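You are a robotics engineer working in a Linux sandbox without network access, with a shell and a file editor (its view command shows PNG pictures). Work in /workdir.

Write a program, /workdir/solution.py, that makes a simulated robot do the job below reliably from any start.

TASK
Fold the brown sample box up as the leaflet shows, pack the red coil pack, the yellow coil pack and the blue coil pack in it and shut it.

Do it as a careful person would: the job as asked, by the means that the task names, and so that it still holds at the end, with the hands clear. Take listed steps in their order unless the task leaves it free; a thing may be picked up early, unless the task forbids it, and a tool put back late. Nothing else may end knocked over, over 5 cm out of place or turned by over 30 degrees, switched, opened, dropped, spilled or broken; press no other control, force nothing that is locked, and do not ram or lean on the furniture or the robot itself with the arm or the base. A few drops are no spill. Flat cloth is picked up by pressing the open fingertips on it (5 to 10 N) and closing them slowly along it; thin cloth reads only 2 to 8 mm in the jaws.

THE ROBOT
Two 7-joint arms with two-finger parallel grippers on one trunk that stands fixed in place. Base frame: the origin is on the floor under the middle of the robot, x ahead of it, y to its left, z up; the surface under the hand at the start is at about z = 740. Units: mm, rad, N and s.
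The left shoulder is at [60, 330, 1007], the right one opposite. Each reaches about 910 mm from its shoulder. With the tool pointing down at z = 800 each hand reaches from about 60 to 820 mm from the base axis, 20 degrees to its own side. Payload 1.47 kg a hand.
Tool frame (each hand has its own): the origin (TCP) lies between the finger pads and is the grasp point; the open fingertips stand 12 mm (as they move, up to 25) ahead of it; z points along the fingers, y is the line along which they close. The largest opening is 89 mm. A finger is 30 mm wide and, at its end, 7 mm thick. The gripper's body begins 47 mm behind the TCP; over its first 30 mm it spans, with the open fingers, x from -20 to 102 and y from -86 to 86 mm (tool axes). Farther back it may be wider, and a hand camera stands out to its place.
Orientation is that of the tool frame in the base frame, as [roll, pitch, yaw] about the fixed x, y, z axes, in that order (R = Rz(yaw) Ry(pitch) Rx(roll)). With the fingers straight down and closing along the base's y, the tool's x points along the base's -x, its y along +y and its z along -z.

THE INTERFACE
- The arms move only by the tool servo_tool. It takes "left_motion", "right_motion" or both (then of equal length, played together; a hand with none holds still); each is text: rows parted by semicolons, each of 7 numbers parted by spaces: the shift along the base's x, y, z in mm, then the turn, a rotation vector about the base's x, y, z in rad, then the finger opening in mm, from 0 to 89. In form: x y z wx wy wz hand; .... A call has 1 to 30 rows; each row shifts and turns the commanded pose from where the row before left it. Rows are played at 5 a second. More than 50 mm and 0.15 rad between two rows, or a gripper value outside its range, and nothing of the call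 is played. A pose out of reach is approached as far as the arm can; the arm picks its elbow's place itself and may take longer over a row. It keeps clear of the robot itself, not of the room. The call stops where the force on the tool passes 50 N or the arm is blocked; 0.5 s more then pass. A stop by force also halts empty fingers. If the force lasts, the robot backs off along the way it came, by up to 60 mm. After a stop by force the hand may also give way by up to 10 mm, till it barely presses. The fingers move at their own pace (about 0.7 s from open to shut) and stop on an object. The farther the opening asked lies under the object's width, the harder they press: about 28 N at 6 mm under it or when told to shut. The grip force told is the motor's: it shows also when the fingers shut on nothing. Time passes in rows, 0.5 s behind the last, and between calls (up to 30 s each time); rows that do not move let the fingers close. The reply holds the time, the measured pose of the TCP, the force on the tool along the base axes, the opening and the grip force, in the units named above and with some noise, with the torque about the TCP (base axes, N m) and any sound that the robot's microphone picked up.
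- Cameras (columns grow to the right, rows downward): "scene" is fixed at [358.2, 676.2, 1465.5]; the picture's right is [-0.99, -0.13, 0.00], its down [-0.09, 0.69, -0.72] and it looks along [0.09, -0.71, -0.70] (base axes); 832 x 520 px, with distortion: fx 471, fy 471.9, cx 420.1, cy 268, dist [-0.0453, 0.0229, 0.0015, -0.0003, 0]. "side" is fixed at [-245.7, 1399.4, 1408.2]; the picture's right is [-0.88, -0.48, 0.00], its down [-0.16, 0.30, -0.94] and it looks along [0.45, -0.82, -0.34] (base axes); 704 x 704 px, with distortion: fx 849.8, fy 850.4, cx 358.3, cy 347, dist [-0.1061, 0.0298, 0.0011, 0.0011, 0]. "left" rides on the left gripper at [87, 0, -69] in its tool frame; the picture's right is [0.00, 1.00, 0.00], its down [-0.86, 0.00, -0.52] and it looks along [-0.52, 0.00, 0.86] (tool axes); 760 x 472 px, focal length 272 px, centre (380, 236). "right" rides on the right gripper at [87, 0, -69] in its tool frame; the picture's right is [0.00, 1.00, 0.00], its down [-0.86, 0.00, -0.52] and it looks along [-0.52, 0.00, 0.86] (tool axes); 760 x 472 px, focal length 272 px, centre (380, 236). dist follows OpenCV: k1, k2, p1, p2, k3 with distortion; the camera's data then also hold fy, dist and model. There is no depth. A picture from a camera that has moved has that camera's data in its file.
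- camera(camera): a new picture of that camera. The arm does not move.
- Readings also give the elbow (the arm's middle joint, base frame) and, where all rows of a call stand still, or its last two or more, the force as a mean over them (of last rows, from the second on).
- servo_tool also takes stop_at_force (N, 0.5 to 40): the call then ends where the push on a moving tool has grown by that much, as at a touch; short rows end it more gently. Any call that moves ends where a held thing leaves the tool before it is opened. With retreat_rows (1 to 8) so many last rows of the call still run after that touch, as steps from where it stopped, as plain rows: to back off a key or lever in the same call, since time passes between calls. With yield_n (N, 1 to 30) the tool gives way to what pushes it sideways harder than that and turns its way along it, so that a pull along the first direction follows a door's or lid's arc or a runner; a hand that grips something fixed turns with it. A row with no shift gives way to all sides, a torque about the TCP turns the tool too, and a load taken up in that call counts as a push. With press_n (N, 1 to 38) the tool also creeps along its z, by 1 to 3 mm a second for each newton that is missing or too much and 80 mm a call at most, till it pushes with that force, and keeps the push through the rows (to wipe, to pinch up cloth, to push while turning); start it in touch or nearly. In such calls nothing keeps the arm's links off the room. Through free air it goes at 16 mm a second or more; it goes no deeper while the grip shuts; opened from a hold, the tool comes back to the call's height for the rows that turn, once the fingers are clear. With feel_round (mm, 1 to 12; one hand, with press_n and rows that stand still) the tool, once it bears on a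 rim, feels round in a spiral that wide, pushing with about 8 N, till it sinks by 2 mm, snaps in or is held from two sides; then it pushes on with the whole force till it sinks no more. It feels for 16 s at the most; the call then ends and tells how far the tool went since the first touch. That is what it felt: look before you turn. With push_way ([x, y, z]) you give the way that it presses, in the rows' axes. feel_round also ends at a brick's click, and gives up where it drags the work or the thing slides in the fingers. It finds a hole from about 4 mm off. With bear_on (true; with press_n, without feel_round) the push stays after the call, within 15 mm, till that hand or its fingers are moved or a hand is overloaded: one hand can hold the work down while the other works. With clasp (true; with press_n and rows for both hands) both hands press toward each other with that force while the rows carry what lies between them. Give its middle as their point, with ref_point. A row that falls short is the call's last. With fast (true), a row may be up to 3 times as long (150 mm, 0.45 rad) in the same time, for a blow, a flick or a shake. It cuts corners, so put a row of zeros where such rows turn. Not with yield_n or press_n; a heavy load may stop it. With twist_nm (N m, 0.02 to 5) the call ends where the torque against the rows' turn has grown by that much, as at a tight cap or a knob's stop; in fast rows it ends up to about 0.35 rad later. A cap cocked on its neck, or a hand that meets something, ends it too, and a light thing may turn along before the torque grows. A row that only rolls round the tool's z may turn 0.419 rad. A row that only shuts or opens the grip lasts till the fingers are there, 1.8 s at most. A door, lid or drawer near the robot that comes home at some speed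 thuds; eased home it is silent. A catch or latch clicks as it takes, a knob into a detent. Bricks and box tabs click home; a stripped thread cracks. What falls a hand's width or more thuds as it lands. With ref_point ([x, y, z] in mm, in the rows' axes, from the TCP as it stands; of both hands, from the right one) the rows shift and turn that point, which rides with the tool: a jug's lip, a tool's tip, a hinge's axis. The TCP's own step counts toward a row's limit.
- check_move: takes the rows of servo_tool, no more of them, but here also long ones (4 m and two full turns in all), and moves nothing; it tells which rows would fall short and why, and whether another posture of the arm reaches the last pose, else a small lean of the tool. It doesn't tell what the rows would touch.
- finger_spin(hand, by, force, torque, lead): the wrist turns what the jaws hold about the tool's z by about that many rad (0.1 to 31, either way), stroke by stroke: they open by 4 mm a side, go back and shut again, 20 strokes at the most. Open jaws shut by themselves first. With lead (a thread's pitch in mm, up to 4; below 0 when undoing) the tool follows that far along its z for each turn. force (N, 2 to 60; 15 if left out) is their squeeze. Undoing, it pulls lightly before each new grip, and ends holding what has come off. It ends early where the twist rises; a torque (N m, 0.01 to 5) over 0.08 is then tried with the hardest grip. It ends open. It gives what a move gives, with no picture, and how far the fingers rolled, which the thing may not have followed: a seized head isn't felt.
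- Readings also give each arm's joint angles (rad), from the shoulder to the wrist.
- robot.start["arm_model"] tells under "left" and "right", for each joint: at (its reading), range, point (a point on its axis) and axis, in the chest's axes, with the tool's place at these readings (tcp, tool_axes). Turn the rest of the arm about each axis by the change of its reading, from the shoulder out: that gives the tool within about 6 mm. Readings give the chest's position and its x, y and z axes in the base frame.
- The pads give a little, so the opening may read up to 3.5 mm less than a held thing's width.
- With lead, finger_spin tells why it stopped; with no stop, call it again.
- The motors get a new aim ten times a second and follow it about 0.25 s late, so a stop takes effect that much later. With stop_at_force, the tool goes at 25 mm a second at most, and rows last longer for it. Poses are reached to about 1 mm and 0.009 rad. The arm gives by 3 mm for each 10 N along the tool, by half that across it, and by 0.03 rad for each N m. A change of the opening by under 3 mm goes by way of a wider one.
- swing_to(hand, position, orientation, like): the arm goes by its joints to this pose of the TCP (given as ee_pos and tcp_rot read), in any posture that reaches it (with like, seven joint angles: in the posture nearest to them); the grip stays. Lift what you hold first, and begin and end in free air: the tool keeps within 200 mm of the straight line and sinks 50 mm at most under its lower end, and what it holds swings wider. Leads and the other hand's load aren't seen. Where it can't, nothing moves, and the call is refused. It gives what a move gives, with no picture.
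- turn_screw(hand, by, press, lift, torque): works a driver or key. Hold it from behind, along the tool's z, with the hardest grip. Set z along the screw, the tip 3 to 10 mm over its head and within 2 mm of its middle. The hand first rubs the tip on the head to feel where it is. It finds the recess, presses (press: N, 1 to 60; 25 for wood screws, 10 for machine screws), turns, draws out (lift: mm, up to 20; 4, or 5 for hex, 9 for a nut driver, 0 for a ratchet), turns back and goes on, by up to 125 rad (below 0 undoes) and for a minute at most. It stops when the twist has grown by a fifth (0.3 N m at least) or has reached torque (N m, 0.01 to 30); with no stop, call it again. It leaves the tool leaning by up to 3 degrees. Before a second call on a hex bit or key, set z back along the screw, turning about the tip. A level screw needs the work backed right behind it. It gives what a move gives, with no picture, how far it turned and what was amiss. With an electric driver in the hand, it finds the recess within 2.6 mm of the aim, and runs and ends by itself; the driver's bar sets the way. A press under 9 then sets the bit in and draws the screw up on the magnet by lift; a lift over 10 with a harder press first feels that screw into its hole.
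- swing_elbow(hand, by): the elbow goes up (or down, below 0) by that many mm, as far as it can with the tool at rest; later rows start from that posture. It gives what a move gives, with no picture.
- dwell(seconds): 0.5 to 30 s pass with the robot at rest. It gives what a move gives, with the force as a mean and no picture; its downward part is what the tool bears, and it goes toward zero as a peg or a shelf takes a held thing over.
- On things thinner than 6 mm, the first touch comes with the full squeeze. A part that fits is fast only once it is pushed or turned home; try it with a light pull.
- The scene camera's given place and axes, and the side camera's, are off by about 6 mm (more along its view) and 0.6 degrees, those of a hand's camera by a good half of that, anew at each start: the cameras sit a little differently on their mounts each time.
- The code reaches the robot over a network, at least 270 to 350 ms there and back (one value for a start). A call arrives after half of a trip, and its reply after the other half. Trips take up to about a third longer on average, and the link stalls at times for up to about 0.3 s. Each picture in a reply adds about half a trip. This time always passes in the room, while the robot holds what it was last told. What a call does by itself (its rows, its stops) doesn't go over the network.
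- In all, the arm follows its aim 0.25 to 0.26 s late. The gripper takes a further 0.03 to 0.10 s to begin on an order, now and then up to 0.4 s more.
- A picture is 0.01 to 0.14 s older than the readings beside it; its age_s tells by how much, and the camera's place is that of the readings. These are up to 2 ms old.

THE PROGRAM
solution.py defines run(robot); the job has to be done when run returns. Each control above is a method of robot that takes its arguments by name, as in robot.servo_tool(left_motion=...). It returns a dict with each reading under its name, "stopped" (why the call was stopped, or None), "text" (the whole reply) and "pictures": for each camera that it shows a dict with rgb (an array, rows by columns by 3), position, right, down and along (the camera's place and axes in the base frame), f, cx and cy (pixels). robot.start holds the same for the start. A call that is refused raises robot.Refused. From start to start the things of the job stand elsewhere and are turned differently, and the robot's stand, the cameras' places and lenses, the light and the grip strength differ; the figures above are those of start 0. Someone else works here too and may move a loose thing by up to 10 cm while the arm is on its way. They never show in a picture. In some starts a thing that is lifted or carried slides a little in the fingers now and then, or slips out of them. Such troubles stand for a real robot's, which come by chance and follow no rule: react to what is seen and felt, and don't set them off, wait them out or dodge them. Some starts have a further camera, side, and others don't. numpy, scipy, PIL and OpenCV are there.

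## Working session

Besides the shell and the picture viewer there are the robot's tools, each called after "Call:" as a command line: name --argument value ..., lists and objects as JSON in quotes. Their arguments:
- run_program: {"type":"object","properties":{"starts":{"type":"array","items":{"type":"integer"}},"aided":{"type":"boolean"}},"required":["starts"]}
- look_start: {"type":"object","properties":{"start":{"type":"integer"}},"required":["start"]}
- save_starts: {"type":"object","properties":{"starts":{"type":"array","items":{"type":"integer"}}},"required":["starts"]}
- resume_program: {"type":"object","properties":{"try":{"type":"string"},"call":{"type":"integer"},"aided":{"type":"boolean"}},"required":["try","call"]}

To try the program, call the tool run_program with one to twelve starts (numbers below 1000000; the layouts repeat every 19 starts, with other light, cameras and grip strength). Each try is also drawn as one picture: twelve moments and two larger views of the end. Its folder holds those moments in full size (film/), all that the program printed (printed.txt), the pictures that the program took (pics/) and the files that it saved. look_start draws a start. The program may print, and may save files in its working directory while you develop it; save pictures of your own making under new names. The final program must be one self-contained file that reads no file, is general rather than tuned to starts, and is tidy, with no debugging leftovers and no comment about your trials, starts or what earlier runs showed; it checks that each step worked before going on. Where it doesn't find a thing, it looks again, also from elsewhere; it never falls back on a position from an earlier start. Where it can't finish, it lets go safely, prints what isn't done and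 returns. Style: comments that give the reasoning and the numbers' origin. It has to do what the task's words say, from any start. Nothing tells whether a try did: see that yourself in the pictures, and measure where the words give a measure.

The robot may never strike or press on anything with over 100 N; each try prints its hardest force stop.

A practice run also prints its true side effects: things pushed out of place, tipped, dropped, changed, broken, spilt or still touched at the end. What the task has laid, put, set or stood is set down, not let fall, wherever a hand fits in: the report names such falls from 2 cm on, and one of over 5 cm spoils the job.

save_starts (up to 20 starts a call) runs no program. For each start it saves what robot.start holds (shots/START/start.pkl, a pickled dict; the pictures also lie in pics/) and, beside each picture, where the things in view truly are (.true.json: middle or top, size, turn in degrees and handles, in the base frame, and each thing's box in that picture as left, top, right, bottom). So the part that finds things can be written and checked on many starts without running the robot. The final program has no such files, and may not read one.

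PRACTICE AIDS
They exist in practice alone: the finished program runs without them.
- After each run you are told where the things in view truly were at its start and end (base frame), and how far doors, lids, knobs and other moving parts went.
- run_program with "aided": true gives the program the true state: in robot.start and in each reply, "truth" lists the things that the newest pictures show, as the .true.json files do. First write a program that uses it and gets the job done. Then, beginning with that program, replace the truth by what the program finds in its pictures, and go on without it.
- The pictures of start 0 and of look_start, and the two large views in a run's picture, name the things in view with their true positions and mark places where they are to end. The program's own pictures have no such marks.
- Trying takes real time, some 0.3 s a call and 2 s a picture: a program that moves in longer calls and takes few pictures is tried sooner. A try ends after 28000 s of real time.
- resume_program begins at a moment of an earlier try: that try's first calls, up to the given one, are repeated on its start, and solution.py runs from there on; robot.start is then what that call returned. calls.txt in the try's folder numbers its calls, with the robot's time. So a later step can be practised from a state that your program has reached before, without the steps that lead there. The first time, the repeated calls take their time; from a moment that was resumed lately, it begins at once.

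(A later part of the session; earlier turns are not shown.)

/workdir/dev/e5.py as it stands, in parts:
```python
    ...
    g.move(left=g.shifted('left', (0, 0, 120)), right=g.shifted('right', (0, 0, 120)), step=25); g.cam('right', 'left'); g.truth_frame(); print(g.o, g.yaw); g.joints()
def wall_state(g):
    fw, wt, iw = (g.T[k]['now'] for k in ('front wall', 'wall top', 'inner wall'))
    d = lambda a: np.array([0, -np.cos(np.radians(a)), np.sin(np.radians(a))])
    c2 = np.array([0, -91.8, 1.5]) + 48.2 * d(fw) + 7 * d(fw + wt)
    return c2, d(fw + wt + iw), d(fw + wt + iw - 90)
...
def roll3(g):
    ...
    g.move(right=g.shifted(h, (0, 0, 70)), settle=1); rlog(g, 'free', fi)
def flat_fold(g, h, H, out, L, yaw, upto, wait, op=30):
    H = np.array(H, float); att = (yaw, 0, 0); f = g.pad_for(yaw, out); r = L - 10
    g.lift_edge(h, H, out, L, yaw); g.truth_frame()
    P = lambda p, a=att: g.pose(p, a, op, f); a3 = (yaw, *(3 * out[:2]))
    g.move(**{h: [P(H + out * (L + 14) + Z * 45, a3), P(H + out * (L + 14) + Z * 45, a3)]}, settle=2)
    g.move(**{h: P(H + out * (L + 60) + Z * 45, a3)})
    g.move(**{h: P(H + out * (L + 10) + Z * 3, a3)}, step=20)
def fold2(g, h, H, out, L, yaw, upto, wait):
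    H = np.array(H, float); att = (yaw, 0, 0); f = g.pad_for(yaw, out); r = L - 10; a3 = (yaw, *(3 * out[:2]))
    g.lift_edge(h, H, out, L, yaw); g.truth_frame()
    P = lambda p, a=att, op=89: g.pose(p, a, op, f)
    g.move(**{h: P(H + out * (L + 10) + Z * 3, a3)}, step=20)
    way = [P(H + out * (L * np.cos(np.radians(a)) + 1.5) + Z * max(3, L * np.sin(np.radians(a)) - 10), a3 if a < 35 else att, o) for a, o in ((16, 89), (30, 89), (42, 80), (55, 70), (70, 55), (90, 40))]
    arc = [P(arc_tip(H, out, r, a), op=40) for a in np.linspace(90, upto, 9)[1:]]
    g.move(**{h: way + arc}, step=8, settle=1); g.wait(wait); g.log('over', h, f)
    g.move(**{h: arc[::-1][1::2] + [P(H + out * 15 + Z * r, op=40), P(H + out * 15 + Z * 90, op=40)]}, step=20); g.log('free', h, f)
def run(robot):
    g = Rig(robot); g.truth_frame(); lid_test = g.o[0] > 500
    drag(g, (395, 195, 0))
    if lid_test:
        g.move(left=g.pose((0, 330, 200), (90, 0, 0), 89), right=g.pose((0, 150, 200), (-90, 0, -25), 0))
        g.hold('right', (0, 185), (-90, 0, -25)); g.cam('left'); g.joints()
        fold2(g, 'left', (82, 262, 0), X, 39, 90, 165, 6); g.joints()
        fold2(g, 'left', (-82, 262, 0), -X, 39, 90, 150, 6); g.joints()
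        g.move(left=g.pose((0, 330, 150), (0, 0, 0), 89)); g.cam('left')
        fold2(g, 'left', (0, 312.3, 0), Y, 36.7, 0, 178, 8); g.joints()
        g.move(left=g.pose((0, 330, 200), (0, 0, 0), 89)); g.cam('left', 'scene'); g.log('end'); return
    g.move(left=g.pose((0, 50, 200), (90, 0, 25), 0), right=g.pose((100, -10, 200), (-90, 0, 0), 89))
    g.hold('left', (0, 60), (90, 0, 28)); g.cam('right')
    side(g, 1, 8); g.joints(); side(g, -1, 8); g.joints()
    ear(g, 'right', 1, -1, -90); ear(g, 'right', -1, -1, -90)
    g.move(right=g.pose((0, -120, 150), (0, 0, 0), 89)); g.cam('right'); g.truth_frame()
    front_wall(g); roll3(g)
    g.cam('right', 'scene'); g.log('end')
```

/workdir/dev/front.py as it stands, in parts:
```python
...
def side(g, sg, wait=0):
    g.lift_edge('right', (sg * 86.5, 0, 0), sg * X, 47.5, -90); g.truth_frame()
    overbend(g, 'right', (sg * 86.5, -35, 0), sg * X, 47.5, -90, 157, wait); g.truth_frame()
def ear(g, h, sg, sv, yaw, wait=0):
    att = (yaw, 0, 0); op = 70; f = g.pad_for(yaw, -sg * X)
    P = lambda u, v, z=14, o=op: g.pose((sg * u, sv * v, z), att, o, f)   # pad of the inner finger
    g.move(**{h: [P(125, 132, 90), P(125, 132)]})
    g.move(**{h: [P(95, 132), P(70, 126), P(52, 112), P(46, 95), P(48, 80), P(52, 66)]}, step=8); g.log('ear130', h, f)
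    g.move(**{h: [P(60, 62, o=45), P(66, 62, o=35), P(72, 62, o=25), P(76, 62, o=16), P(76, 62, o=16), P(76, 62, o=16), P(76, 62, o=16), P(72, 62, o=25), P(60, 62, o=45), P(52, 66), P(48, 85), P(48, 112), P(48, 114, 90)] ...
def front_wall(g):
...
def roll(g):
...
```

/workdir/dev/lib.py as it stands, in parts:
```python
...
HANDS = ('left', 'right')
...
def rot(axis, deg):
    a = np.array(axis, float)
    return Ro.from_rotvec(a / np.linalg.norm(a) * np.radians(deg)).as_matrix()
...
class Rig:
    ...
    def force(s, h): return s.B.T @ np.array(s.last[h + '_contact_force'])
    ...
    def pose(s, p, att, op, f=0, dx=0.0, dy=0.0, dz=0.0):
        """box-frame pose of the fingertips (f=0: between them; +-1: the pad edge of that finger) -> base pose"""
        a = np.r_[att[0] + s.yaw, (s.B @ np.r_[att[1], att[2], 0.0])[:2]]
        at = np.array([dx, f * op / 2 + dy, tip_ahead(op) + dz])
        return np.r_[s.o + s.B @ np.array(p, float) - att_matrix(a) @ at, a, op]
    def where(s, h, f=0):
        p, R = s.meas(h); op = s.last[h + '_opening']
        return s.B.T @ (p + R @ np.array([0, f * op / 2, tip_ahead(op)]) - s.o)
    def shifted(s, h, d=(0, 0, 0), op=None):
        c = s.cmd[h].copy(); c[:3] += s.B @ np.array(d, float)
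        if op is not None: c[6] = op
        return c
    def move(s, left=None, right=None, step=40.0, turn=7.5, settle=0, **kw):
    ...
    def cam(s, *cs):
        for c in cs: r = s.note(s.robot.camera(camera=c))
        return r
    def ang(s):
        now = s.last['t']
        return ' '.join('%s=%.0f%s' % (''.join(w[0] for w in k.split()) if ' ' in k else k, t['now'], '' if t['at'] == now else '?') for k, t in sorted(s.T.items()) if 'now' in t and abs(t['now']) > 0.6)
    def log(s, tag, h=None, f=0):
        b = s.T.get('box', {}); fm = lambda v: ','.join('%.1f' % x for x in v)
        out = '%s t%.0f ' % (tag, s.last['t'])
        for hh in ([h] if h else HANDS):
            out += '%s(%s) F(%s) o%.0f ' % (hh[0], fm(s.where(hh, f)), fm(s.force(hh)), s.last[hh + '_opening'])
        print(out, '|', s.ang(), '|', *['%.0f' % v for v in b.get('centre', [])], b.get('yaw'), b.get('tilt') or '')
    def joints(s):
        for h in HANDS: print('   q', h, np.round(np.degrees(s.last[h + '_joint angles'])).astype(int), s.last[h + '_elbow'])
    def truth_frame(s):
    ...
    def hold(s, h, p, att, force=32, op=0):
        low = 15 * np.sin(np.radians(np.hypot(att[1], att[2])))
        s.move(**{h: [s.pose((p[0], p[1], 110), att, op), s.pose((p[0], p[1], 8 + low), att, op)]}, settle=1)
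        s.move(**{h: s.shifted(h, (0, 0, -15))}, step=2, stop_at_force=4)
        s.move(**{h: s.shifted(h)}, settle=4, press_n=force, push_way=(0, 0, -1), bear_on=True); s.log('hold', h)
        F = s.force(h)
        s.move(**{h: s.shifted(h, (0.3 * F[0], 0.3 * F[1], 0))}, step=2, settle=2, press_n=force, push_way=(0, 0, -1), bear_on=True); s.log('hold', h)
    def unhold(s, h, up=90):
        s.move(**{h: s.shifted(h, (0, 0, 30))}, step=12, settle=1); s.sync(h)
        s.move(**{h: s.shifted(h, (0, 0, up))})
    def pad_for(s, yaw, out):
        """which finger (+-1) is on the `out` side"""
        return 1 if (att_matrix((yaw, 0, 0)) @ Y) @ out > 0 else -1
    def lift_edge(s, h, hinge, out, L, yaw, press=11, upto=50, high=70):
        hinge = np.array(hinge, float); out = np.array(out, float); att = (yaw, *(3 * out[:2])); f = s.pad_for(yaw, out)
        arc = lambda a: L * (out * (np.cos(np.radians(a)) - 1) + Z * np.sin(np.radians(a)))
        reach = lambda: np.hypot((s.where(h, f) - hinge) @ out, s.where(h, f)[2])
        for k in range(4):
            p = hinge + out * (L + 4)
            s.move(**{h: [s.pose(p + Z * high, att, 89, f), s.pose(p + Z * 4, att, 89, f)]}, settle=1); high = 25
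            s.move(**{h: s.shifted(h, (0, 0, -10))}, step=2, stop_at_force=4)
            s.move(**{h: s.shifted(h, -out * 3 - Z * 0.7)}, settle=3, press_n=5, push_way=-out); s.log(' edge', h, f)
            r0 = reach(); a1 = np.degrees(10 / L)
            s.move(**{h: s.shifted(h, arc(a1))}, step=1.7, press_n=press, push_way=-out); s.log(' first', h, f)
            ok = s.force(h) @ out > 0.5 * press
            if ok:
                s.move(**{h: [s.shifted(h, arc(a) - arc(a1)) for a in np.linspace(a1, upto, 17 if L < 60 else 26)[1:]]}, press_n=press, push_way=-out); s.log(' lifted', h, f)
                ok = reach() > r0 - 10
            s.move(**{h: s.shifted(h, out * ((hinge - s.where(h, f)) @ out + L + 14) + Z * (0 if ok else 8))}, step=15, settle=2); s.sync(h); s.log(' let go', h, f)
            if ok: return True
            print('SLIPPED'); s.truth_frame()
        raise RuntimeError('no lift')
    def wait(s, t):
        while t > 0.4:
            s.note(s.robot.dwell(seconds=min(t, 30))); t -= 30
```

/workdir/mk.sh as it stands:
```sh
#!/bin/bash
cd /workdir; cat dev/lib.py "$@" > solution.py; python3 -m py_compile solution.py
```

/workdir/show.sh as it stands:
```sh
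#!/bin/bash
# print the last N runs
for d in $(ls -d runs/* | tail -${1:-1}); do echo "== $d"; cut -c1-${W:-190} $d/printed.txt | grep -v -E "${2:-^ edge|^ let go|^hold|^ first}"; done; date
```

```bash
cd /workdir && ./show.sh 2
```

```text
== runs/019_start0
touch t14 l(-0.9,239.3,3.1) F(0.0,0.4,1.3) o0 r(-1.0,-29.9,7.0) F(0.1,0.3,0.7) o0  |  | 401 12 741 -7.0 
press t16 l(-0.9,239.3,3.0) F(-2.2,0.7,4.7) o0 r(-1.0,-30.1,6.8) F(-2.1,-1.3,4.5) o0  |  | 401 12 741 -7.0 
half t19 l(-30.2,329.0,3.0) F(0.1,-2.4,6.3) o0 r(-14.2,59.5,6.7) F(-1.3,-3.7,6.9) o0  |  | 406 66 741 -6.0 
dragged t23 l(-38.3,305.0,2.9) F(1.6,-3.0,5.9) o0 r(-20.5,35.9,6.8) F(1.1,-1.8,6.0) o0  |  | 409 127 741 -4.0 
[409.52986726 127.42394923 740.        ] -4.029834209461788
   q left [-17 -17  -1 149   0  48  72] [25.9, 320.0, 1303.1]
   q right [-76 -35 120 105  50  54 111] [61.5, -135.4, 1235.0]
 lifted t49 r(85.8,-0.9,35.6) F(-0.1,-0.5,-1.0) o88  | rs=8 | 408 126 741 -5.0 
SLIPPED
 lifted t62 r(107.7,-1.0,37.3) F(5.5,1.0,1.3) o89  | rs=64 | 408 126 741 -5.0 
over t80 r(57.5,-34.8,25.2) F(3.5,-1.0,9.2) o89  | rbe=-15 rfe=-15 rs=142 | 408 126 741 -5.0 
free t83 r(121.1,-34.9,90.2) F(-0.0,1.2,-0.8) o89  | rs=84 | 408 126 741 -5.0 
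   q left [  3   8   7 147  54  34  48] [152.6, 319.8, 1290.1]
   q right [-89 -51 117  93  49  67 111] [103.2, -86.7, 1174.2]
 lifted t95 r(-113.7,-0.2,35.8) F(-7.2,-1.4,2.3) o89  | ls=46 rs=84 | 413 127 741 -4.0 
over t112 r(-55.6,-33.9,22.0) F(-6.7,-2.4,7.8) o89  | lbe=-28 lfe=-28 ls=146 rs=84 | 413 127 741 -4.0 
free t115 r(-120.7,-34.5,89.6) F(-0.1,0.8,-0.5) o89  | lbe=-13 lfe=-13 ls=87 rs=84 | 414 127 741 -4.0 
   q left [  3   8   7 147  55  33  47] [153.7, 318.2, 1291.3]
   q right [-59 -43 107 115  48  60 119] [-3.0, -126.0, 1210.0]
ear130 t123 r(52.2,-65.7,13.8) F(-1.0,-1.2,-0.4) o70  | lbe=-13 lfe=-13 ls=87 rfe=138 rs=83 | 414 127 741 -4.0 
free t129 r(48.2,-114.3,90.0) F(0.0,-0.2,0.3) o70  | lbe=-13 lfe=-13? ls=87 rfe=87 rs=82 | 414 127 741 -4.0 
ear130 t136 r(-51.8,-64.9,14.8) F(0.2,-1.0,-0.2) o70  | lbe=-13 lfe=139 ls=86 rfe=87 rs=82 | 414 127 741 -4.0 
free t142 r(-46.7,-113.1,91.0) F(-0.3,0.9,-0.3) o70  | lbe=-13 lfe=87 ls=84 rfe=87 rs=82 | 414 127 741 -4.0 
 lifted t159 r(0.4,-125.6,70.2) F(-0.1,0.5,0.3) o89  | iw=-2 lbe=-13 lfe=87 ls=84 rfe=87 rs=82 wt=3 | 414 127 741 -4.0 
SLIPPED
 lifted t175 r(0.7,-148.3,70.7) F(-1.0,-3.7,0.9) o89  | fw=25 iw=14 lbe=-13 lfe=87 ls=84 rfe=87 rs=82 wt=40 | 414 127 741 -4.0 
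SLIPPED
 lifted t190 r(-0.5,-120.7,70.5) F(0.2,-1.2,-1.0) o89  | fw=56 iw=6 lbe=-13 lfe=87 ls=84 rfe=87 rs=82 wt=28 | 414 128 741 -4.0 
SLIPPED
SLIPPED
Traceback (most recent call last):
  File "solution.py", line 269, in run
    front_wall(g); roll3(g)
    ~~~~~~~~~~^^^
  File "solution.py", line 167, in front_wall
    g.lift_edge(h, H, out, L, 0, press=10, upto=45); g.truth_frame()
    ~~~~~~~~~~~^^^^^^^^^^^^^^^^^^^^^^^^^^^^^^^^^^^^
  File "solution.py", line 137, in lift_edge
    raise RuntimeError('no lift')
RuntimeError: no lift
== runs/019_start10
touch t15 l(0.9,240.4,3.1) F(-0.7,0.0,0.5) o0 r(-1.4,-30.4,6.9) F(0.3,0.2,1.1) o0  |  | 550 43 741 29.0 
press t17 l(0.8,240.3,3.0) F(-1.3,1.8,4.8) o0 r(-1.4,-30.4,6.9) F(-0.9,-0.6,2.1) o0  |  | 550 43 741 29.0 
half t20 l(31.5,335.7,2.7) F(0.9,-2.0,5.3) o0 r(-39.0,72.8,6.7) F(0.8,-3.0,6.6) o0  |  | 521 80 741 25.0 
dragged t24 l(20.3,327.8,2.8) F(-0.0,-2.4,6.0) o0 r(-71.6,72.3,6.9) F(1.5,-2.2,3.6) o0  |  | 486 118 741 19.0 
[485.35916203 118.90098587 740.        ] 19.352767529187634
   q left [-16 -16  -2 149  -1  48  73] [26.8, 324.4, 1301.3]
   q right [101  32 -56 106  47  52 113] [69.6, -143.7, 1237.3]
   q left [-19 -26   1 144   1  62  91] [-17.8, 301.5, 1292.8]
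   q right [ 75  59 -33  73  65  53  89] [152.5, -71.9, 1120.3]
 lifted t50 l(64.5,260.3,27.8) F(0.3,0.5,-0.4) o89  | rlw=5 | 487 120 742 20.0 
over t64 l(53.3,261.6,9.9) F(-0.2,-0.3,0.9) o40  | rlw=11 | 487 120 742 20.0 
free t67 l(96.7,260.4,88.5) F(-0.6,0.7,-0.2) o40  | rlw=11 | 487 120 742 20.0 
   q left [-12   0   4 138   0  42 101] [111.0, 339.0, 1300.1]
   q right [ 75  59 -33  73  65  52  89] [152.5, -71.9, 1120.3]
 lifted t79 l(-107.2,264.8,24.8) F(-9.1,3.9,1.8) o89  | llw=43 rlw=11 | 486 121 742 19.0 
over t94 l(-57.3,261.7,18.5) F(-2.5,-1.1,4.7) o40  | llw=142 rlw=11 | 485 120 742 18.0 
free t96 l(-97.4,262.1,89.0) F(1.8,-0.4,-0.1) o40  | llw=84 rlw=11 | 485 120 742 18.0 
   q left [-10 -31   7 165   5  45 101] [-43.5, 307.7, 1285.2]
   q right [ 75  59 -33  73  65  52  89] [158.7, -71.2, 1117.6]
 lifted t112 l(-1.3,339.6,28.5) F(-1.6,8.4,3.2) o89  | llw=84 lf=44 rlw=11 | 485 120 742 18.0 
over t128 l(0.9,286.4,6.1) F(-2.7,3.5,7.0) o41  | llw=84 lf=172 rlw=11 | 485 120 742 17.0 
free t131 l(2.0,327.7,89.7) F(-0.7,0.7,0.2) o40  | llw=84 lf=103 rlw=11 | 485 120 742 17.0 
   q left [  4 -14 -19 151  -6  42   8] [38.7, 349.4, 1301.8]
   q right [ 75  59 -33  73  65  52  89] [158.7, -71.2, 1117.6]
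end t133 l(2.3,328.2,198.7) F(0.4,0.3,0.1) o89 r(-0.8,185.0,8.8) F(1.1,-0.8,31.5) o0  | llw=84 lf=103 rlw=11 | 485 120 742 17.0 
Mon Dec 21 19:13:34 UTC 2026
```

```bash
cd /workdir
python3 - <<'E'
s=open('dev/lib.py').read()
s=s.replace("press=11, upto=50, high=70","press=14, upto=42, high=70")
s=s.replace("for k in range(4):","for k in range(6):")
old=s[s.index("            ok = s.force(h) @ out > 0.5 * press"):s.index("            s.move(**{h: s.shifted(h, out * ((hinge")]
new='''            up = s.force(h) @ out < 0.5 * press and k > 0 and s.force(h) @ out > 1.2
            ok = s.force(h) @ out > 0.5 * press
            if ok:
                s.move(**{h: [s.shifted(h, arc(a) - arc(a1)) for a in np.linspace(a1, upto, 12 if L < 60 else 20)[1:]]}, press_n=press, push_way=-out); s.log(' lifted', h, f)
                ok = s.force(h) @ out > 2.2
            ok = ok or up
'''
s=s.replace(old,new)
open('dev/lib.py','w').write(s)
s=open('dev/e5.py').read()
a=s.index('def wall_state'); b=s.index('def flat_fold'); c=s.index('def fold2'); d=s.index('def run(')
open('dev/roll.py','w').write(s[a:b]+s[c:d])
E
cat > dev/e6.py <<'E'
def drag(g, goal):
    E = {'left': (349, 1), 'right': (-192, -1)}
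    P = lambda h, z: g.pose((0, E[h][0] + E[h][1] * 11.5, z), (0, 0, 0), 0)
    g.move(**{h: [P(h, 200), P(h, 5)] for h in HANDS}, settle=1)
    for h in HANDS: g.move(**{h: g.shifted(h, (0, 0, -12))}, step=2, stop_at_force=4)
    g.log('touch')
    g.move(left=g.shifted('left', (0, -7, 0)), right=g.shifted('right', (0, 7, 0)), step=3, settle=2); g.log('press')
    start = np.r_[g.o[:2], g.yaw]; held = {h: (g.B.T @ (g.cmd[h][:3] - g.o), g.cmd[h].copy()) for h in HANDS}; way = {h: [] for h in HANDS}
    for k in np.linspace(0, 1, 13)[1:]:
        x, y, yaw = start + k * (np.array(goal) - start)
        for h, (p, c) in held.items():
            way[h].append(np.r_[np.array([x, y, 740]) + rot(Z, yaw) @ p, c[3] + yaw - start[2], rot(Z, yaw - start[2])[:2, :2] @ c[4:6], 0])
    for i in (0, 4, 8):
        g.move(**{h: w[i:i + 4] for h, w in way.items()}, step=12, settle=2); g.truth_frame(); g.log('dragged')
    g.move(left=[g.shifted('left', (0, 5, 0)), g.shifted('left', (0, 5, 120))], right=[g.shifted('right', (0, -5, 0)), g.shifted('right', (0, -5, 120))], step=25); g.cam('right', 'left'); g.truth_frame(); print(g.o, g.yaw); g.joints()
def lid_pt(b, l, r, off=1.5):
    """point on the lid's outer face; back wall at b, lid hinge at l"""
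    d = lambda a: np.array([0, np.cos(np.radians(a)), np.sin(np.radians(a))])
    return np.array([0, 90.7, 1.5]) + 48.3 * d(b) + r * d(b + l) + off * d(b + l - 90)
def lid_log(g, tag, h='left', f=0):
    print(tag, 't%.0f' % g.last['t'], np.round(g.where(h, f), 1), 'F', np.round(g.force(h), 1), 'Fr', np.round(g.force('right'), 1), ' '.join(a for a in g.ang().split() if not a.startswith(('lfe', 'rfe'))), g.T['box']['centre'], g.T['box'].get('tilt'))
def run(robot):
    g = Rig(robot); g.truth_frame(); lid_test = g.o[0] > 450
    if lid_test:
        drag(g, (395, 195, 0)); g.cam('scene'); return
    g.move(left=g.pose((0, 50, 200), (90, 0, 25), 0), right=g.pose((100, -10, 200), (-90, 0, 0), 89))
    g.hold('left', (0, 60), (90, 0, 28)); g.cam('right')
    side(g, 1, 7); side(g, -1, 7)
    ear(g, 'right', 1, -1, -90); ear(g, 'right', -1, -1, -90)
    g.move(right=g.pose((0, -120, 150), (0, 0, 0), 89)); g.cam('right'); g.truth_frame()
    front_wall(g); roll3(g)
    g.cam('right')
    if g.T['inner wall']['now'] < 75: return
    g.move(right=[g.pose((0, -88.3, 110), (0, 0, 0), 40), g.pose((0, -88.3, 22), (0, 0, 0), 40)], settle=2); g.move(right=g.pose((0, -88.3, 22), (0, 0, 0), 0), settle=3)
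    g.unhold('left'); g.move(left=g.pose((0, 110, 150), (90, 0, 0), 70)); g.cam('left'); g.truth_frame()
    ear(g, 'left', 1, 1, 90); ear(g, 'left', -1, 1, 90)
    g.move(right=g.shifted('right', op=40), settle=3); g.move(right=g.shifted('right', (0, 0, 120)), left=g.pose((0, 330, 200), (90, 0, 0), 89))
    g.move(right=g.pose((0, 150, 200), (-90, 0, -25), 0))
    g.hold('right', (0, 185), (-90, 0, -25)); g.cam('left', 'right')
    fold2(g, 'left', (82, 262, 0), X, 39, 90, 150, 6); fold2(g, 'left', (-82, 262, 0), -X, 39, 90, 150, 6)
    g.move(left=g.pose((0, 330, 150), (0, 0, 0), 89)); g.cam('left')
    fold2(g, 'left', (0, 312.3, 0), Y, 36.7, 0, 178, 8)
    g.unhold('right', 150)
    g.move(right=[g.pose((0, -88.3, 150), (0, 0, 0), 40), g.pose((0, -88.3, 22), (0, 0, 0), 40)], settle=2); g.move(right=g.pose((0, -88.3, 22), (0, 0, 0), 0), settle=3)
    # lift the lid by its right wing
    h = 'left'; W = lambda a, o: g.pose(np.array([83.5, 90.7, 1.5]) + rot(X, a) @ np.array([0, 175, 15]), (-90, 0, 20 - a), o)
    g.move(left=g.pose((83, 280, 130), (0, 0, 0), 40)); g.move(left=[g.pose((83.5, 300, 110), (-90, 0, 20), 40), W(0, 40)], settle=2); g.move(left=W(0, 0), settle=3); lid_log(g, 'wing')
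    g.move(left=[W(a, 0) for a in range(5, 41, 5)], settle=1); g.wait(2); lid_log(g, 'raised')
    g.move(left=[W(a, 0) for a in (35, 30, 25, 20)]); g.move(left=W(20, 40), settle=3); g.move(left=g.shifted(h, (0, 0, 90))); g.cam('left', 'scene'); lid_log(g, 'free')
    f = g.pad_for(0, Y); P = lambda p, o=70: g.pose(p, (0, 0, 0), o, f)
    g.move(left=[P((0, 345, 170)), P((0, 335, 30))])
    g.move(left=[P(lid_pt(a, 4, 173.3, 0) + (0, 1.5, -18)) for a in range(15, 86, 10)], step=20, settle=1); lid_log(g, 'up', h, f)
    g.move(left=[P(lid_pt(91, l, 155)) for l in (5, 10, 15)], step=15, settle=1); g.wait(6); lid_log(g, 'up', h, f)
    g.move(left=[P(lid_pt(b, 5, 173.3, 0) + (0, 1.5, -18)) for b in (80, 65, 50, 40)] + [P((0, 290, 150))], step=25, settle=1); lid_log(g, 'free', h, f)
    # backstop, then shut
    g.move(right=g.shifted('right', op=40), settle=3); g.move(right=[g.shifted('right', (0, 0, 90)), g.pose((0, -130, 90), (0, 0, -35), 0), g.pose((0, -99, 38), (0, 0, -35), 0)], settle=1)
    g.move(left=[P(lid_pt(b, 5, 173.3, 0) + (0, 1.5, -18)) for b in (40, 55, 70, 85)] + [P(lid_pt(91, 15, 150))], step=20, settle=1); lid_log(g, 'c15', h, f)
    for l in (35, 50, 60, 68, 74, 78, 82, 86, 90):
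        g.move(left=P(lid_pt(91, l - 1, 140), 70), step=8, settle=1); lid_log(g, 'c%d' % l, h, f)
        if l in (60, 78): g.cam('right', 'scene')
    g.wait(10); lid_log(g, 'held', h, f)
    g.move(left=g.shifted(h, (0, 0, 100)), step=10, settle=1); lid_log(g, 'free', h, f); g.move(right=g.shifted('right', (0, -40, 100))); g.wait(5); g.cam('left', 'right', 'scene'); lid_log(g, 'end', h, f)
E
./mk.sh dev/front.py dev/roll.py dev/e6.py
```

```text
(no output)
```

Call:
run_program --starts '[0,10]' --aided true

```text
start 0: the program crashed; ended at 375 s after 158 calls; force stops 13, the hardest at 77 N; side effects: sample box is still touched; sample box front is still touched; sample box inner is still touched; sample box leaflet is still touched; picture: runs/020_start0/film.png
truly, at the start (base frame, mm): brown sample box middle [401.0, 12.0, 741.0], turned -7.0 degrees; red coil pack middle [563.0, -335.0, 757.0], turned 69.0 degrees; brown sample box inside top [401.0, 13.0, 743.0], turned -7.0 degrees; yellow coil pack middle [503.0, -308.0, 757.0], turned 64.0 degrees; blue coil pack middle [442.0, -282.0, 757.0], turned 68.0 degrees; sample board middle [503.0, -308.0, 743.0], turned 67.0 degrees; brown sample box back wall middle [415.0, 126.0, 741.0], turned to -0.0 degrees (shut 90.0, open 0.0); brown sample box left side middle [291.0, 25.0, 741.0], turned to 0.0 degrees (shut 90.0, open 0.0); brown sample box right side middle [511.0, -2.0, 741.0], turned to 0.0 degrees (shut 90.0, open 0.0); brown sample box left back ear middle [305.0, 140.0, 741.0], turned to 0.0 degrees (shut 90.0, open 0.0); brown sample box front wall middle [386.0, -103.0, 741.0], turned to -0.0 degrees (shut 90.0, open 0.0); brown sample box right back ear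 middle [525.0, 112.0, 741.0], turned to 0.0 degrees (shut 90.0, open 0.0); brown sample box wall top middle [383.0, -131.0, 741.0], turned to -0.0 degrees (shut 90.0, open 0.0); brown sample box left front ear middle [277.0, -91.0, 741.0], turned to -0.0 degrees (shut 90.0, open 0.0); brown sample box right front ear middle [496.0, -119.0, 741.0], turned to -0.0 degrees (shut 90.0, open 0.0); brown sample box inner wall middle [380.0, -157.0, 741.0], turned to 0.0 degrees (shut 90.0, open 0.0)
truly, at the end (base frame, mm): brown sample box middle [581.0, 176.0, 753.0], turned -91.0 degrees; red coil pack middle [563.0, -335.0, 757.0], turned 69.0 degrees; brown sample box inside top [583.0, 176.0, 755.0], turned -91.0 degrees; yellow coil pack middle [503.0, -308.0, 757.0], turned 64.0 degrees; blue coil pack middle [442.0, -282.0, 757.0], turned 68.0 degrees; brown sample box inner wall middle [496.0, 177.0, 780.0], turned to 119.0 degrees (shut 90.0, open 0.0); brown sample box front wall middle [490.0, 177.0, 777.0], turned to 90.5 degrees (shut 90.0, open 0.0); brown sample box wall top middle [493.0, 178.0, 803.0], turned to 60.5 degrees (shut 90.0, open 0.0); brown sample box right front ear middle [492.0, 120.0, 778.0], turned to 90.0 degrees (shut 90.0, open 0.0); brown sample box left lid wing middle [783.0, 273.0, 831.0], turned to 1.3 degrees (shut 90.0, open 0.0); brown sample box left front ear middle [494.0, 235.0, 777.0], turned to 90.0 degrees (shut 90.0, open 0.0); brown sample box lid flap middle [850.0, 172.0, 908.0], turned to 12.0 degrees (shut 90.0, open 0.0); brown sample box right side middle [580.0, 89.0, 778.0], turned to 88.8 degrees (shut 90.0, open 0.0); brown sample box lid middle [779.0, 173.0, 829.0], turned to 29.2 degrees (shut 90.0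, open 0.0); brown sample box left side middle [583.0, 263.0, 776.0], turned to 89.0 degrees (shut 90.0, open 0.0); box leaflet middle [856.0, 135.0, 874.0], turned -90.0 degrees
truly, parts that move: brown sample box back wall turns from 90 (shut) to 0 (open) degrees: -0 at the start, -0.3 to 42.3 on the way, 15.6 at the end; brown sample box left side turns from 90 (shut) to 0 (open) degrees: 0 at the start, 0 to 146 on the way, 89 at the end; brown sample box right side turns from 90 (shut) to 0 (open) degrees: 0 at the start, 0 to 142.1 on the way, 88.8 at the end; brown sample box left back ear turns from 90 (shut) to 0 (open) degrees: 0 at the start, -27.4 to 0.2 on the way, -11.6 at the end; brown sample box front wall turns from 90 (shut) to 0 (open) degrees: -0 at the start, -0 to 93.1 on the way, 90.5 at the end; brown sample box right back ear turns from 90 (shut) to 0 (open) degrees: 0 at the start, -63.6 to 0.1 on the way, -24 at the end; brown sample box wall top turns from 90 (shut) to 0 (open) degrees: -0 at the start, -1.6 to 64.7 on the way, 60.5 at the end; brown sample box left front ear turns from 90 (shut) to 0 (open) degrees: -0 at the start, -27.4 to 138.2 on the way, 90 at the end
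s so far: 13, the hardest at 77 N
   ! stops so far: 13, the hardest at 77 N
   ! stops so far: 13, the hardest at 77 N
 edge t362 l(-141.8,220.6,121.7) F(-0.1,-1.5,1.5) o88  | bw=16? fw=90 iw=119 lbe=-12 lfe=90 llw=1 ls=89 lid=30 lf=12 rbe=-24? rfe=90 rlw=-2? rs=89 wt=60 | 581 176 753 -91.0 
   ! stops so far: 13, the hardest at 77 N
 first t365 l(-141.7,194.4,130.5) F(-0.3,0.7,-0.3) o88  | bw=16? fw=90 iw=119 lbe=-12 lfe=90 llw=1 ls=89 lid=30 lf=12 rbe=-24? rfe=90 rlw=-2? rs=89 wt=60 | 581 176 753 -91.0 
   ! left hand out of reach, approached as far as the arm can: row 3 (row 3: the arm is stretched; short by 6.0 mm and 0.0 rad) | stops so far: 13, the hardest at 77 N
 let go t366 l(-142.3,231.7,133.2) F(-1.3,-2.5,1.4) o88  | bw=16? fw=90 iw=119 lbe=-12 lfe=90 llw=1 ls=89 lid=29 lf=12 rbe=-24? rfe=90 rlw=-2? rs=89 wt=60 | 581 176 753 -91.0 
SLIPPED
   ! left hand out of reach, approached as far as the arm can: row 1 (row 1: the arm is stretched; short by 13.0 mm and 0.105 rad) | stops so far: 13, the hardest at 77 N
   ! stops so far: 13, the hardest at 77 N
   ! stops so far: 13, the hardest at 77 N
 edge t371 l(-140.5,224.0,127.9) F(0.3,-0.5,-0.2) o88  | bw=16? fw=90 iw=119 lbe=-12 lfe=90 llw=1 ls=89 lid=30 lf=12 rbe=-24? rfe=90 rlw=-2? rs=89 wt=60 | 581 176 753 -91.0 
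   ! stops so far: 13, the hardest at 77 N
 first t373 l(-140.4,198.9,137.5) F(-0.1,-0.2,-1.2) o88  | bw=16? fw=90 iw=119 lbe=-12 lfe=90 llw=1 ls=89 lid=30 lf=12 rbe=-24? rfe=90 rlw=-2? rs=89 wt=60 | 581 176 753 -91.0 
   ! left hand out of reach, approached as far as the arm can: row 3 (row 3: the arm is stretched; short by 11.0 mm and 0.0 rad) | stops so far: 13, the hardest at 77 N
 let go t374 l(-140.9,234.8,140.4) F(-1.6,-1.8,2.5) o88  | bw=16? fw=90 iw=119 lbe=-12? lfe=90 llw=1 ls=89 lid=29 lf=12 rbe=-24? rfe=90 rlw=-2? rs=89 wt=60 | 581 176 753 -91.0 
SLIPPED
Traceback (most recent call last):
  File "solution.py", line 274, in run
    fold2(g, 'left', (0, 312.3, 0), Y, 36.7, 0, 178, 8)
    ~~~~~^^^^^^^^^^^^^^^^^^^^^^^^^^^^^^^^^^^^^^^^^^^^^^
  File "solution.py", line 226, in fold2
    g.lift_edge(h, H, out, L, yaw); g.truth_frame()
    ~~~~~~~~~~~^^^^^^^^^^^^^^^^^^^
  File "solution.py", line 139, in lift_edge
    raise RuntimeError('no lift')
RuntimeError: no lift

start 10: the program ran to its end; ended at 28 s after 12 calls; force stops 0; side effects: none; picture: runs/020_start10/film.png
truly, at the start (base frame, mm): brown sample box middle [550.0, 43.0, 741.0], turned 29.0 degrees; red coil pack middle [444.0, -302.0, 757.0], turned -13.0 degrees; brown sample box inside top [549.0, 44.0, 743.0], turned 29.0 degrees; yellow coil pack middle [461.0, -238.0, 757.0], turned -18.0 degrees; blue coil pack middle [478.0, -175.0, 757.0], turned -14.0 degrees; brown sample box back wall middle [493.0, 144.0, 741.0], turned to -0.0 degrees (shut 90.0, open 0.0); brown sample box left back ear middle [397.0, 89.0, 741.0], turned to 0.0 degrees (shut 90.0, open 0.0); brown sample box lid middle [439.0, 240.0, 741.0], turned to 0.0 degrees (shut 90.0,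 open 0.0); brown sample box left lid wing middle [350.0, 193.0, 741.0], turned to 0.0 degrees (shut 90.0, open 0.0); brown sample box left side middle [454.0, -11.0, 741.0], turned to 0.0 degrees (shut 90.0, open 0.0); brown sample box right back ear middle [590.0, 197.0, 741.0], turned to 0.0 degrees (shut 90.0, open 0.0); brown sample box right lid wing middle [526.0, 292.0, 741.0], turned to 0.0 degrees (shut 90.0, open 0.0); brown sample box lid flap middle [387.0, 332.0, 741.0], turned to 0.0 degrees (shut 90.0, open 0.0); brown sample box right side middle [647.0, 97.0, 741.0], turned to 0.0 degrees (shut 90.0, open 0.0); sample board middle [461.0, -238.0, 743.0], turned -15.0 degrees; brown sample box front wall middle [607.0, -58.0, 741.0], turned to -0.0 degrees (shut 90.0, open 0.0)
truly, at the end (base frame, mm): brown sample box middle [395.0, 191.0, 742.0], turned 0.0 degrees; red coil pack middle [444.0, -302.0, 757.0], turned -13.0 degrees; brown sample box inside top [395.0, 193.0, 743.0], turned 0.0 degrees; yellow coil pack middle [461.0, -238.0, 757.0], turned -18.0 degrees; blue coil pack middle [478.0, -175.0, 757.0], turned -14.0 degrees; brown sample box inner wall middle [395.0, 21.0, 742.0], turned to -0.0 degrees (shut 90.0, open 0.0); brown sample box lid flap middle [396.0, 524.0, 742.0], turned to -0.0 degrees (shut 90.0, open 0.0); brown sample box wall top middle [395.0, 48.0, 742.0], turned to 0.0 degrees (shut 90.0, open 0.0); brown sample box front wall middle [395.0, 76.0, 742.0], turned to 0.6 degrees (shut 90.0, open 0.0); brown sample box lid middle [395.0, 418.0, 742.0], turned to 0.0 degrees (shut 90.0, open 0.0); brown sample box right front ear middle [505.0, 74.0, 742.0], turned to 0.0 degrees (shut 90.0, open 0.0); brown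 sample box left front ear middle [284.0, 74.0, 742.0], turned to 0.0 degrees (shut 90.0, open 0.0); brown sample box left lid wing middle [295.0, 421.0, 742.0], turned to 0.0 degrees (shut 90.0, open 0.0); brown sample box right lid wing middle [496.0, 421.0, 742.0], turned to 0.0 degrees (shut 90.0, open 0.0); brown sample box right side middle [506.0, 191.0, 742.0], turned to 0.1 degrees (shut 90.0, open 0.0); brown sample box left side middle [284.0, 192.0, 742.0], turned to 0.0 degrees (shut 90.0, open 0.0)
truly, parts that move: brown sample box back wall turns from 90 (shut) to 0 (open) degrees: -0 at the start, -0 to -0 on the way, -0 at the end; brown sample box left back ear turns from 90 (shut) to 0 (open) degrees: 0 at the start, 0 to 0 on the way, 0 at the end; brown sample box lid turns from 90 (shut) to 0 (open) degrees: 0 at the start, 0 to 0.3 on the way, 0 at the end; brown sample box left lid wing turns from 90 (shut) to 0 (open) degrees: 0 at the start, 0 to 0 on the way, 0 at the end; brown sample box left side turns from 90 (shut) to 0 (open) degrees: 0 at the start, 0 to 0 on the way, 0 at the end; brown sample box right back ear turns from 90 (shut) to 0 (open) degrees: 0 at the start, 0 to 0 on the way, 0 at the end; brown sample box right lid wing turns from 90 (shut) to 0 (open) degrees: 0 at the start, 0 to 0 on the way, 0 at the end; brown sample box lid flap turns from 90 (shut) to 0 (open) degrees: 0 at the start, 0 to 0 on the way, -0 at the end
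touch t12 l(-0.4,358.5,0.1) F(-0.7,0.0,0.2) o0 r(1.4,-203.4,0.1) F(0.1,0.3,0.9) o0  |  | 550 43 741 29.0 
press t14 l(-0.5,354.4,0.1) F(-0.3,6.6,2.7) o0 r(0.1,-202.3,0.8) F(-1.0,-4.7,-0.4) o0  |  | 551 39 742 29.0 
dragged t17 l(-0.8,358.3,-0.1) F(0.3,5.9,0.0) o0 r(2.1,-198.7,0.6) F(-0.1,-5.6,0.5) o0  |  | 500 89 741 20.0 
dragged t20 l(-0.4,357.7,0.2) F(-0.3,7.1,0.7) o0 r(1.6,-198.5,0.1) F(-0.7,-6.9,-0.3) o0  |  | 448 140 742 10.0 
dragged t24 l(-0.7,358.1,1.2) F(-0.2,5.8,0.0) o0 r(1.3,-198.5,0.0) F(1.7,-6.0,3.0) o0  |  | 397 191 742 0.0 
[394.62087695 191.46663263 740.        ] 0.08518047270025146
   q left [-22  -6 -11 138  -2  48 -32] [74.3, 349.1, 1304.9]
   q right [119  28 -81 123  33  57  19] [36.7, -181.9, 1263.6]
```

```bash
cd /workdir && grep -v -E "^ edge|^ let go|^ first|stops so far: [2-9]|stops so far: 1[0-9]" runs/020_start0/printed.txt | cut -c1-170 | sed -n '3,62p'
```

```text
 lifted t29 r(117.5,-5.3,35.3) F(10.1,-1.1,3.2) o89  | rs=47 | 399 11 741 -8.0 
over t46 r(58.9,-34.4,23.5) F(2.8,-1.1,9.7) o89  | rbe=-16 rfe=-16 rs=142 | 400 11 741 -8.0 
free t48 r(122.1,-34.5,90.1) F(0.5,-0.3,0.2) o89  | rbe=-4 rfe=-4 rs=84 | 400 11 741 -8.0 
 lifted t60 r(-115.5,-1.6,30.9) F(-11.3,-2.9,3.1) o89  | ls=40 rbe=-4 rfe=-4? rs=84 | 407 11 741 -7.0 
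over t76 r(-54.8,-34.2,22.7) F(-4.1,-2.0,10.1) o89  | lbe=-27 lfe=-27 ls=146 rbe=-4 rfe=-4 rs=84 | 407 11 741 -6.0 
free t79 r(-122.0,-34.4,90.0) F(-0.8,0.2,-0.7) o89  | lbe=-12 lfe=-12 ls=86 rbe=-4 rfe=-4? rs=84 | 407 11 741 -6.0 
ear130 t86 r(52.1,-65.7,15.0) F(-1.5,-0.6,0.3) o70  | lbe=-12 lfe=-12? ls=86 rbe=-4 rfe=138 rs=84 | 407 10 741 -6.0 
free t92 r(47.1,-113.9,90.1) F(0.0,0.0,-0.3) o70  | lbe=-12 lfe=-12? ls=86 rbe=-4 rfe=87 rs=82 | 407 10 741 -6.0 
ear130 t99 r(-51.3,-65.6,15.0) F(0.1,-0.3,0.4) o70  | lbe=-12 lfe=138 ls=86 rbe=-4 rfe=87 rs=82 | 407 10 741 -6.0 
free t105 r(-47.8,-113.7,90.6) F(0.3,0.2,-0.1) o70  | lbe=-12 lfe=87 ls=84 rbe=-4 rfe=87 rs=82 | 407 10 741 -6.0 
 lifted t122 r(0.4,-155.8,70.5) F(-0.3,-0.3,-0.2) o89  | fw=6 iw=-1 lbe=-12 lfe=87 ls=84 rbe=-4 rfe=87 rs=82 wt=-2 | 407 11 741 -7.0 
SLIPPED
 lifted t136 r(0.2,-153.8,71.3) F(0.6,-3.5,1.8) o89  | fw=42 iw=10 lbe=-12 lfe=87 ls=84 rbe=-4 rfe=87 rs=82 wt=11 | 407 11 741 -7.0 
up t144 r(-0.3,-93.1,84.3) F(-0.2,-1.2,0.4) o89  | fw=86 iw=5 lbe=-12 lfe=89 ls=84 rbe=-4 rfe=89 rs=82 wt=6 | 407 11 741 -7.0 
free t152 r(-1.2,-198.9,109.9) F(-0.2,-0.3,1.3) o88  | fw=48 iw=1 lbe=-12 lfe=87 ls=84 rbe=-4 rfe=87 rs=82 wt=1 | 407 11 741 -7.0 
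A0 t157 r 21.5 gap 12.4 F -0.8 -0.1 o0 fw=88 iw=3 lfe=89 ls=84 rfe=89 rs=82 wt=4
A45 t159 r 26.6 gap 3.9 F -3.4 0.2 o0 fw=93 iw=13 lfe=118 ls=82 rfe=111 rs=82 wt=28
A90 t162 r 26.2 gap -0.6 F -3.7 7.0 o0 fw=93 iw=14 lfe=117 ls=82 rfe=114 rs=82 wt=65
A110 t164 r 34.5 gap -0.7 F -12.7 24.0 o0 fw=93 iw=35 lfe=116 ls=83 rfe=114 rs=83 wt=54
A130 t165 r 35.0 gap -0.9 F -11.1 40.7 o0 fw=92 iw=41 lfe=116 ls=84 rfe=114 rs=84 wt=51
   ! stops so far: 1, the hardest at 63 N | stopped in row 2 (right hand): the force on the tool passed its limit at 63 N (the readings are from after the stop); the comm
A140 t167 r 36.4 gap 0.0 F -0.4 2.7 o0 fw=91 iw=34 lfe=99 ls=85 rfe=98 rs=85 wt=61
held t173 r 36.4 gap 0.0 F 1.0 2.2 o0 fw=91 iw=34 lfe=96 ls=85 rfe=96 rs=85 wt=61
   ! stops so far: 1, the hardest at 63 N
free t176 r 77.5 gap -11.3 F 0.2 -0.3 o0 fw=53 iw=20 lfe=87 ls=86 rfe=87 rs=84 wt=33
   ! stops so far: 1, the hardest at 63 N
B t178 r 43.6 gap -40.2 F 0.0 -0.2 o89 fw=53 iw=20 lfe=87 ls=86 rfe=87 rs=84 wt=33
   ! stops so far: 1, the hardest at 63 N
Bup t181 r 76.4 gap -20.2 F -2.2 -0.9 o89 fw=87 iw=20 lfe=89 ls=86 rfe=89 rs=84 wt=33
   ! stops so far: 1, the hardest at 63 N
Bon t184 r 48.5 gap -14.3 F -4.9 -0.2 o55 fw=76 iw=33 lfe=88 ls=85 rfe=87 rs=84 wt=36
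   ! stops so far: 1, the hardest at 63 N
B80 t186 r 48.9 gap -14.6 F -6.6 7.8 o54 fw=73 iw=41 lfe=87 ls=85 rfe=87 rs=84 wt=40
   ! stops so far: 1, the hardest at 63 N
B95 t187 r 49.3 gap -14.2 F -7.0 9.7 o53 fw=74 iw=46 lfe=87 ls=85 rfe=87 rs=84 wt=44
   ! stops so far: 1, the hardest at 63 N
B110 t189 r 49.7 gap -13.5 F -4.3 11.5 o52 fw=75 iw=54 lfe=88 ls=85 rfe=87 rs=84 wt=43
   ! stops so far: 1, the hardest at 63 N
B125 t191 r 49.8 gap -13.2 F -4.7 17.0 o51 fw=76 iw=61 lfe=88 ls=85 rfe=87 rs=84 wt=41
   ! stops so far: 1, the hardest at 63 N
B140 t193 r 51.5 gap -12.6 F -3.5 15.9 o49 fw=75 iw=79 lfe=88 ls=85 rfe=87 rs=84 wt=33
   ! stops so far: 1, the hardest at 63 N
B155 t195 r 51.9 gap -12.3 F 0.2 17.5 o48 fw=76 iw=90 lfe=88 ls=86 rfe=88 rs=86 wt=26
   ! stops so far: 1, the hardest at 63 N
B170 t196 r 52.1 gap -12.2 F 6.9 18.3 o48 fw=77 iw=93 lfe=88 ls=86 rfe=88 rs=86 wt=24
   ! stops so far: 1, the hardest at 63 N
pinch t198 r 51.3 gap -12.2 F 10.2 14.9 o47 fw=78 iw=98 lfe=88 ls=87 rfe=88 rs=87 wt=21
   ! stops so far: 1, the hardest at 63 N
open t200 r 51.2 gap -12.2 F 9.2 13.6 o46 fw=78 iw=101 lfe=88 ls=88 rfe=88 rs=88 wt=20
   ! stops so far: 1, the hardest at 63 N
free t202 r 60.7 gap 53.3 F 10.2 -13.2 o46 bw=8 fw=57 iw=104 lfe=89 ls=92 lid=12 rfe=87 rs=89 wt=17
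top t207 r 29.5 gap 19.4 F -1.3 -0.8 o54 bw=8 fw=75 iw=111 lfe=92 ls=89 lid=4? rfe=89 rlw=1 rs=88 wt=8
top t207 r(8.4,-90.9,67.7) F(1.4,-1.3,-0.8) o54  | bw=8 fw=75 iw=111 lbe=-13 lfe=92 ls=89 lid=4? rbe=-60 rfe=89 rlw=1 rs=88 wt=8 | 383 -11 763 20.0 11
free t209 r 64.3 gap 84.3 F 4.2 -4.4 o53 bw=20 fw=54 iw=114 lfe=88 ls=90 lid=11 rfe=87 rlw=2 rs=89 wt=6
ear130 t227 l(64.3,84.2,16.0) F(13.8,25.0,4.6) o68  | bw=3 fw=90 iw=108 lbe=-12? lfe=90 ls=87 lid=-2 rbe=-4 rfe=90 rlw=1 rs=92 wt=4 | 386 -12 741 5.0 
free t233 l(48.0,113.5,90.5) F(0.4,-0.5,0.5) o71  | bw=4 fw=91 iw=122 lbe=-12? lfe=90 ls=90 lid=-2 rbe=-16 rfe=90 rlw=1 rs=91 wt=58 | 408 12 757 -5.0 8
ear130 t240 l(-57.3,92.3,8.4) F(-11.0,47.0,10.2) o69  | bw=4 fw=90 iw=119 lbe=-4 lfe=90 llw=1 ls=92 lid=-2 rbe=-16? rfe=90 rlw=1? rs=92 wt=60 | 432 -18 752 -17.0 7
free t241 l(-60.6,92.8,7.3) F(-5.4,1.5,-0.8) o68  | bw=4 fw=90 iw=119 lbe=-2 lfe=90 llw=1 ls=92 lid=-2 rbe=-16? rfe=90 rlw=1? rs=92 wt=60 | 432 -18 752 -14.0 6
hold t256 r(-5.4,194.3,11.9) F(-7.4,-8.4,29.2) o9  | bw=38 fw=90 iw=119 lbe=-14 lfe=90 llw=1? ls=89 lid=12 rbe=-33 rfe=90 rlw=1? rs=89 wt=60 | 503 196 747 -93.0 4
hold t258 r(-5.1,195.3,11.9) F(-4.3,-3.3,30.9) o9  | bw=38 fw=90 iw=119 lbe=-14 lfe=90 llw=1? ls=89 lid=12 rbe=-33 rfe=90 rlw=1? rs=89 wt=61 | 504 196 747 -93.0 3
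```

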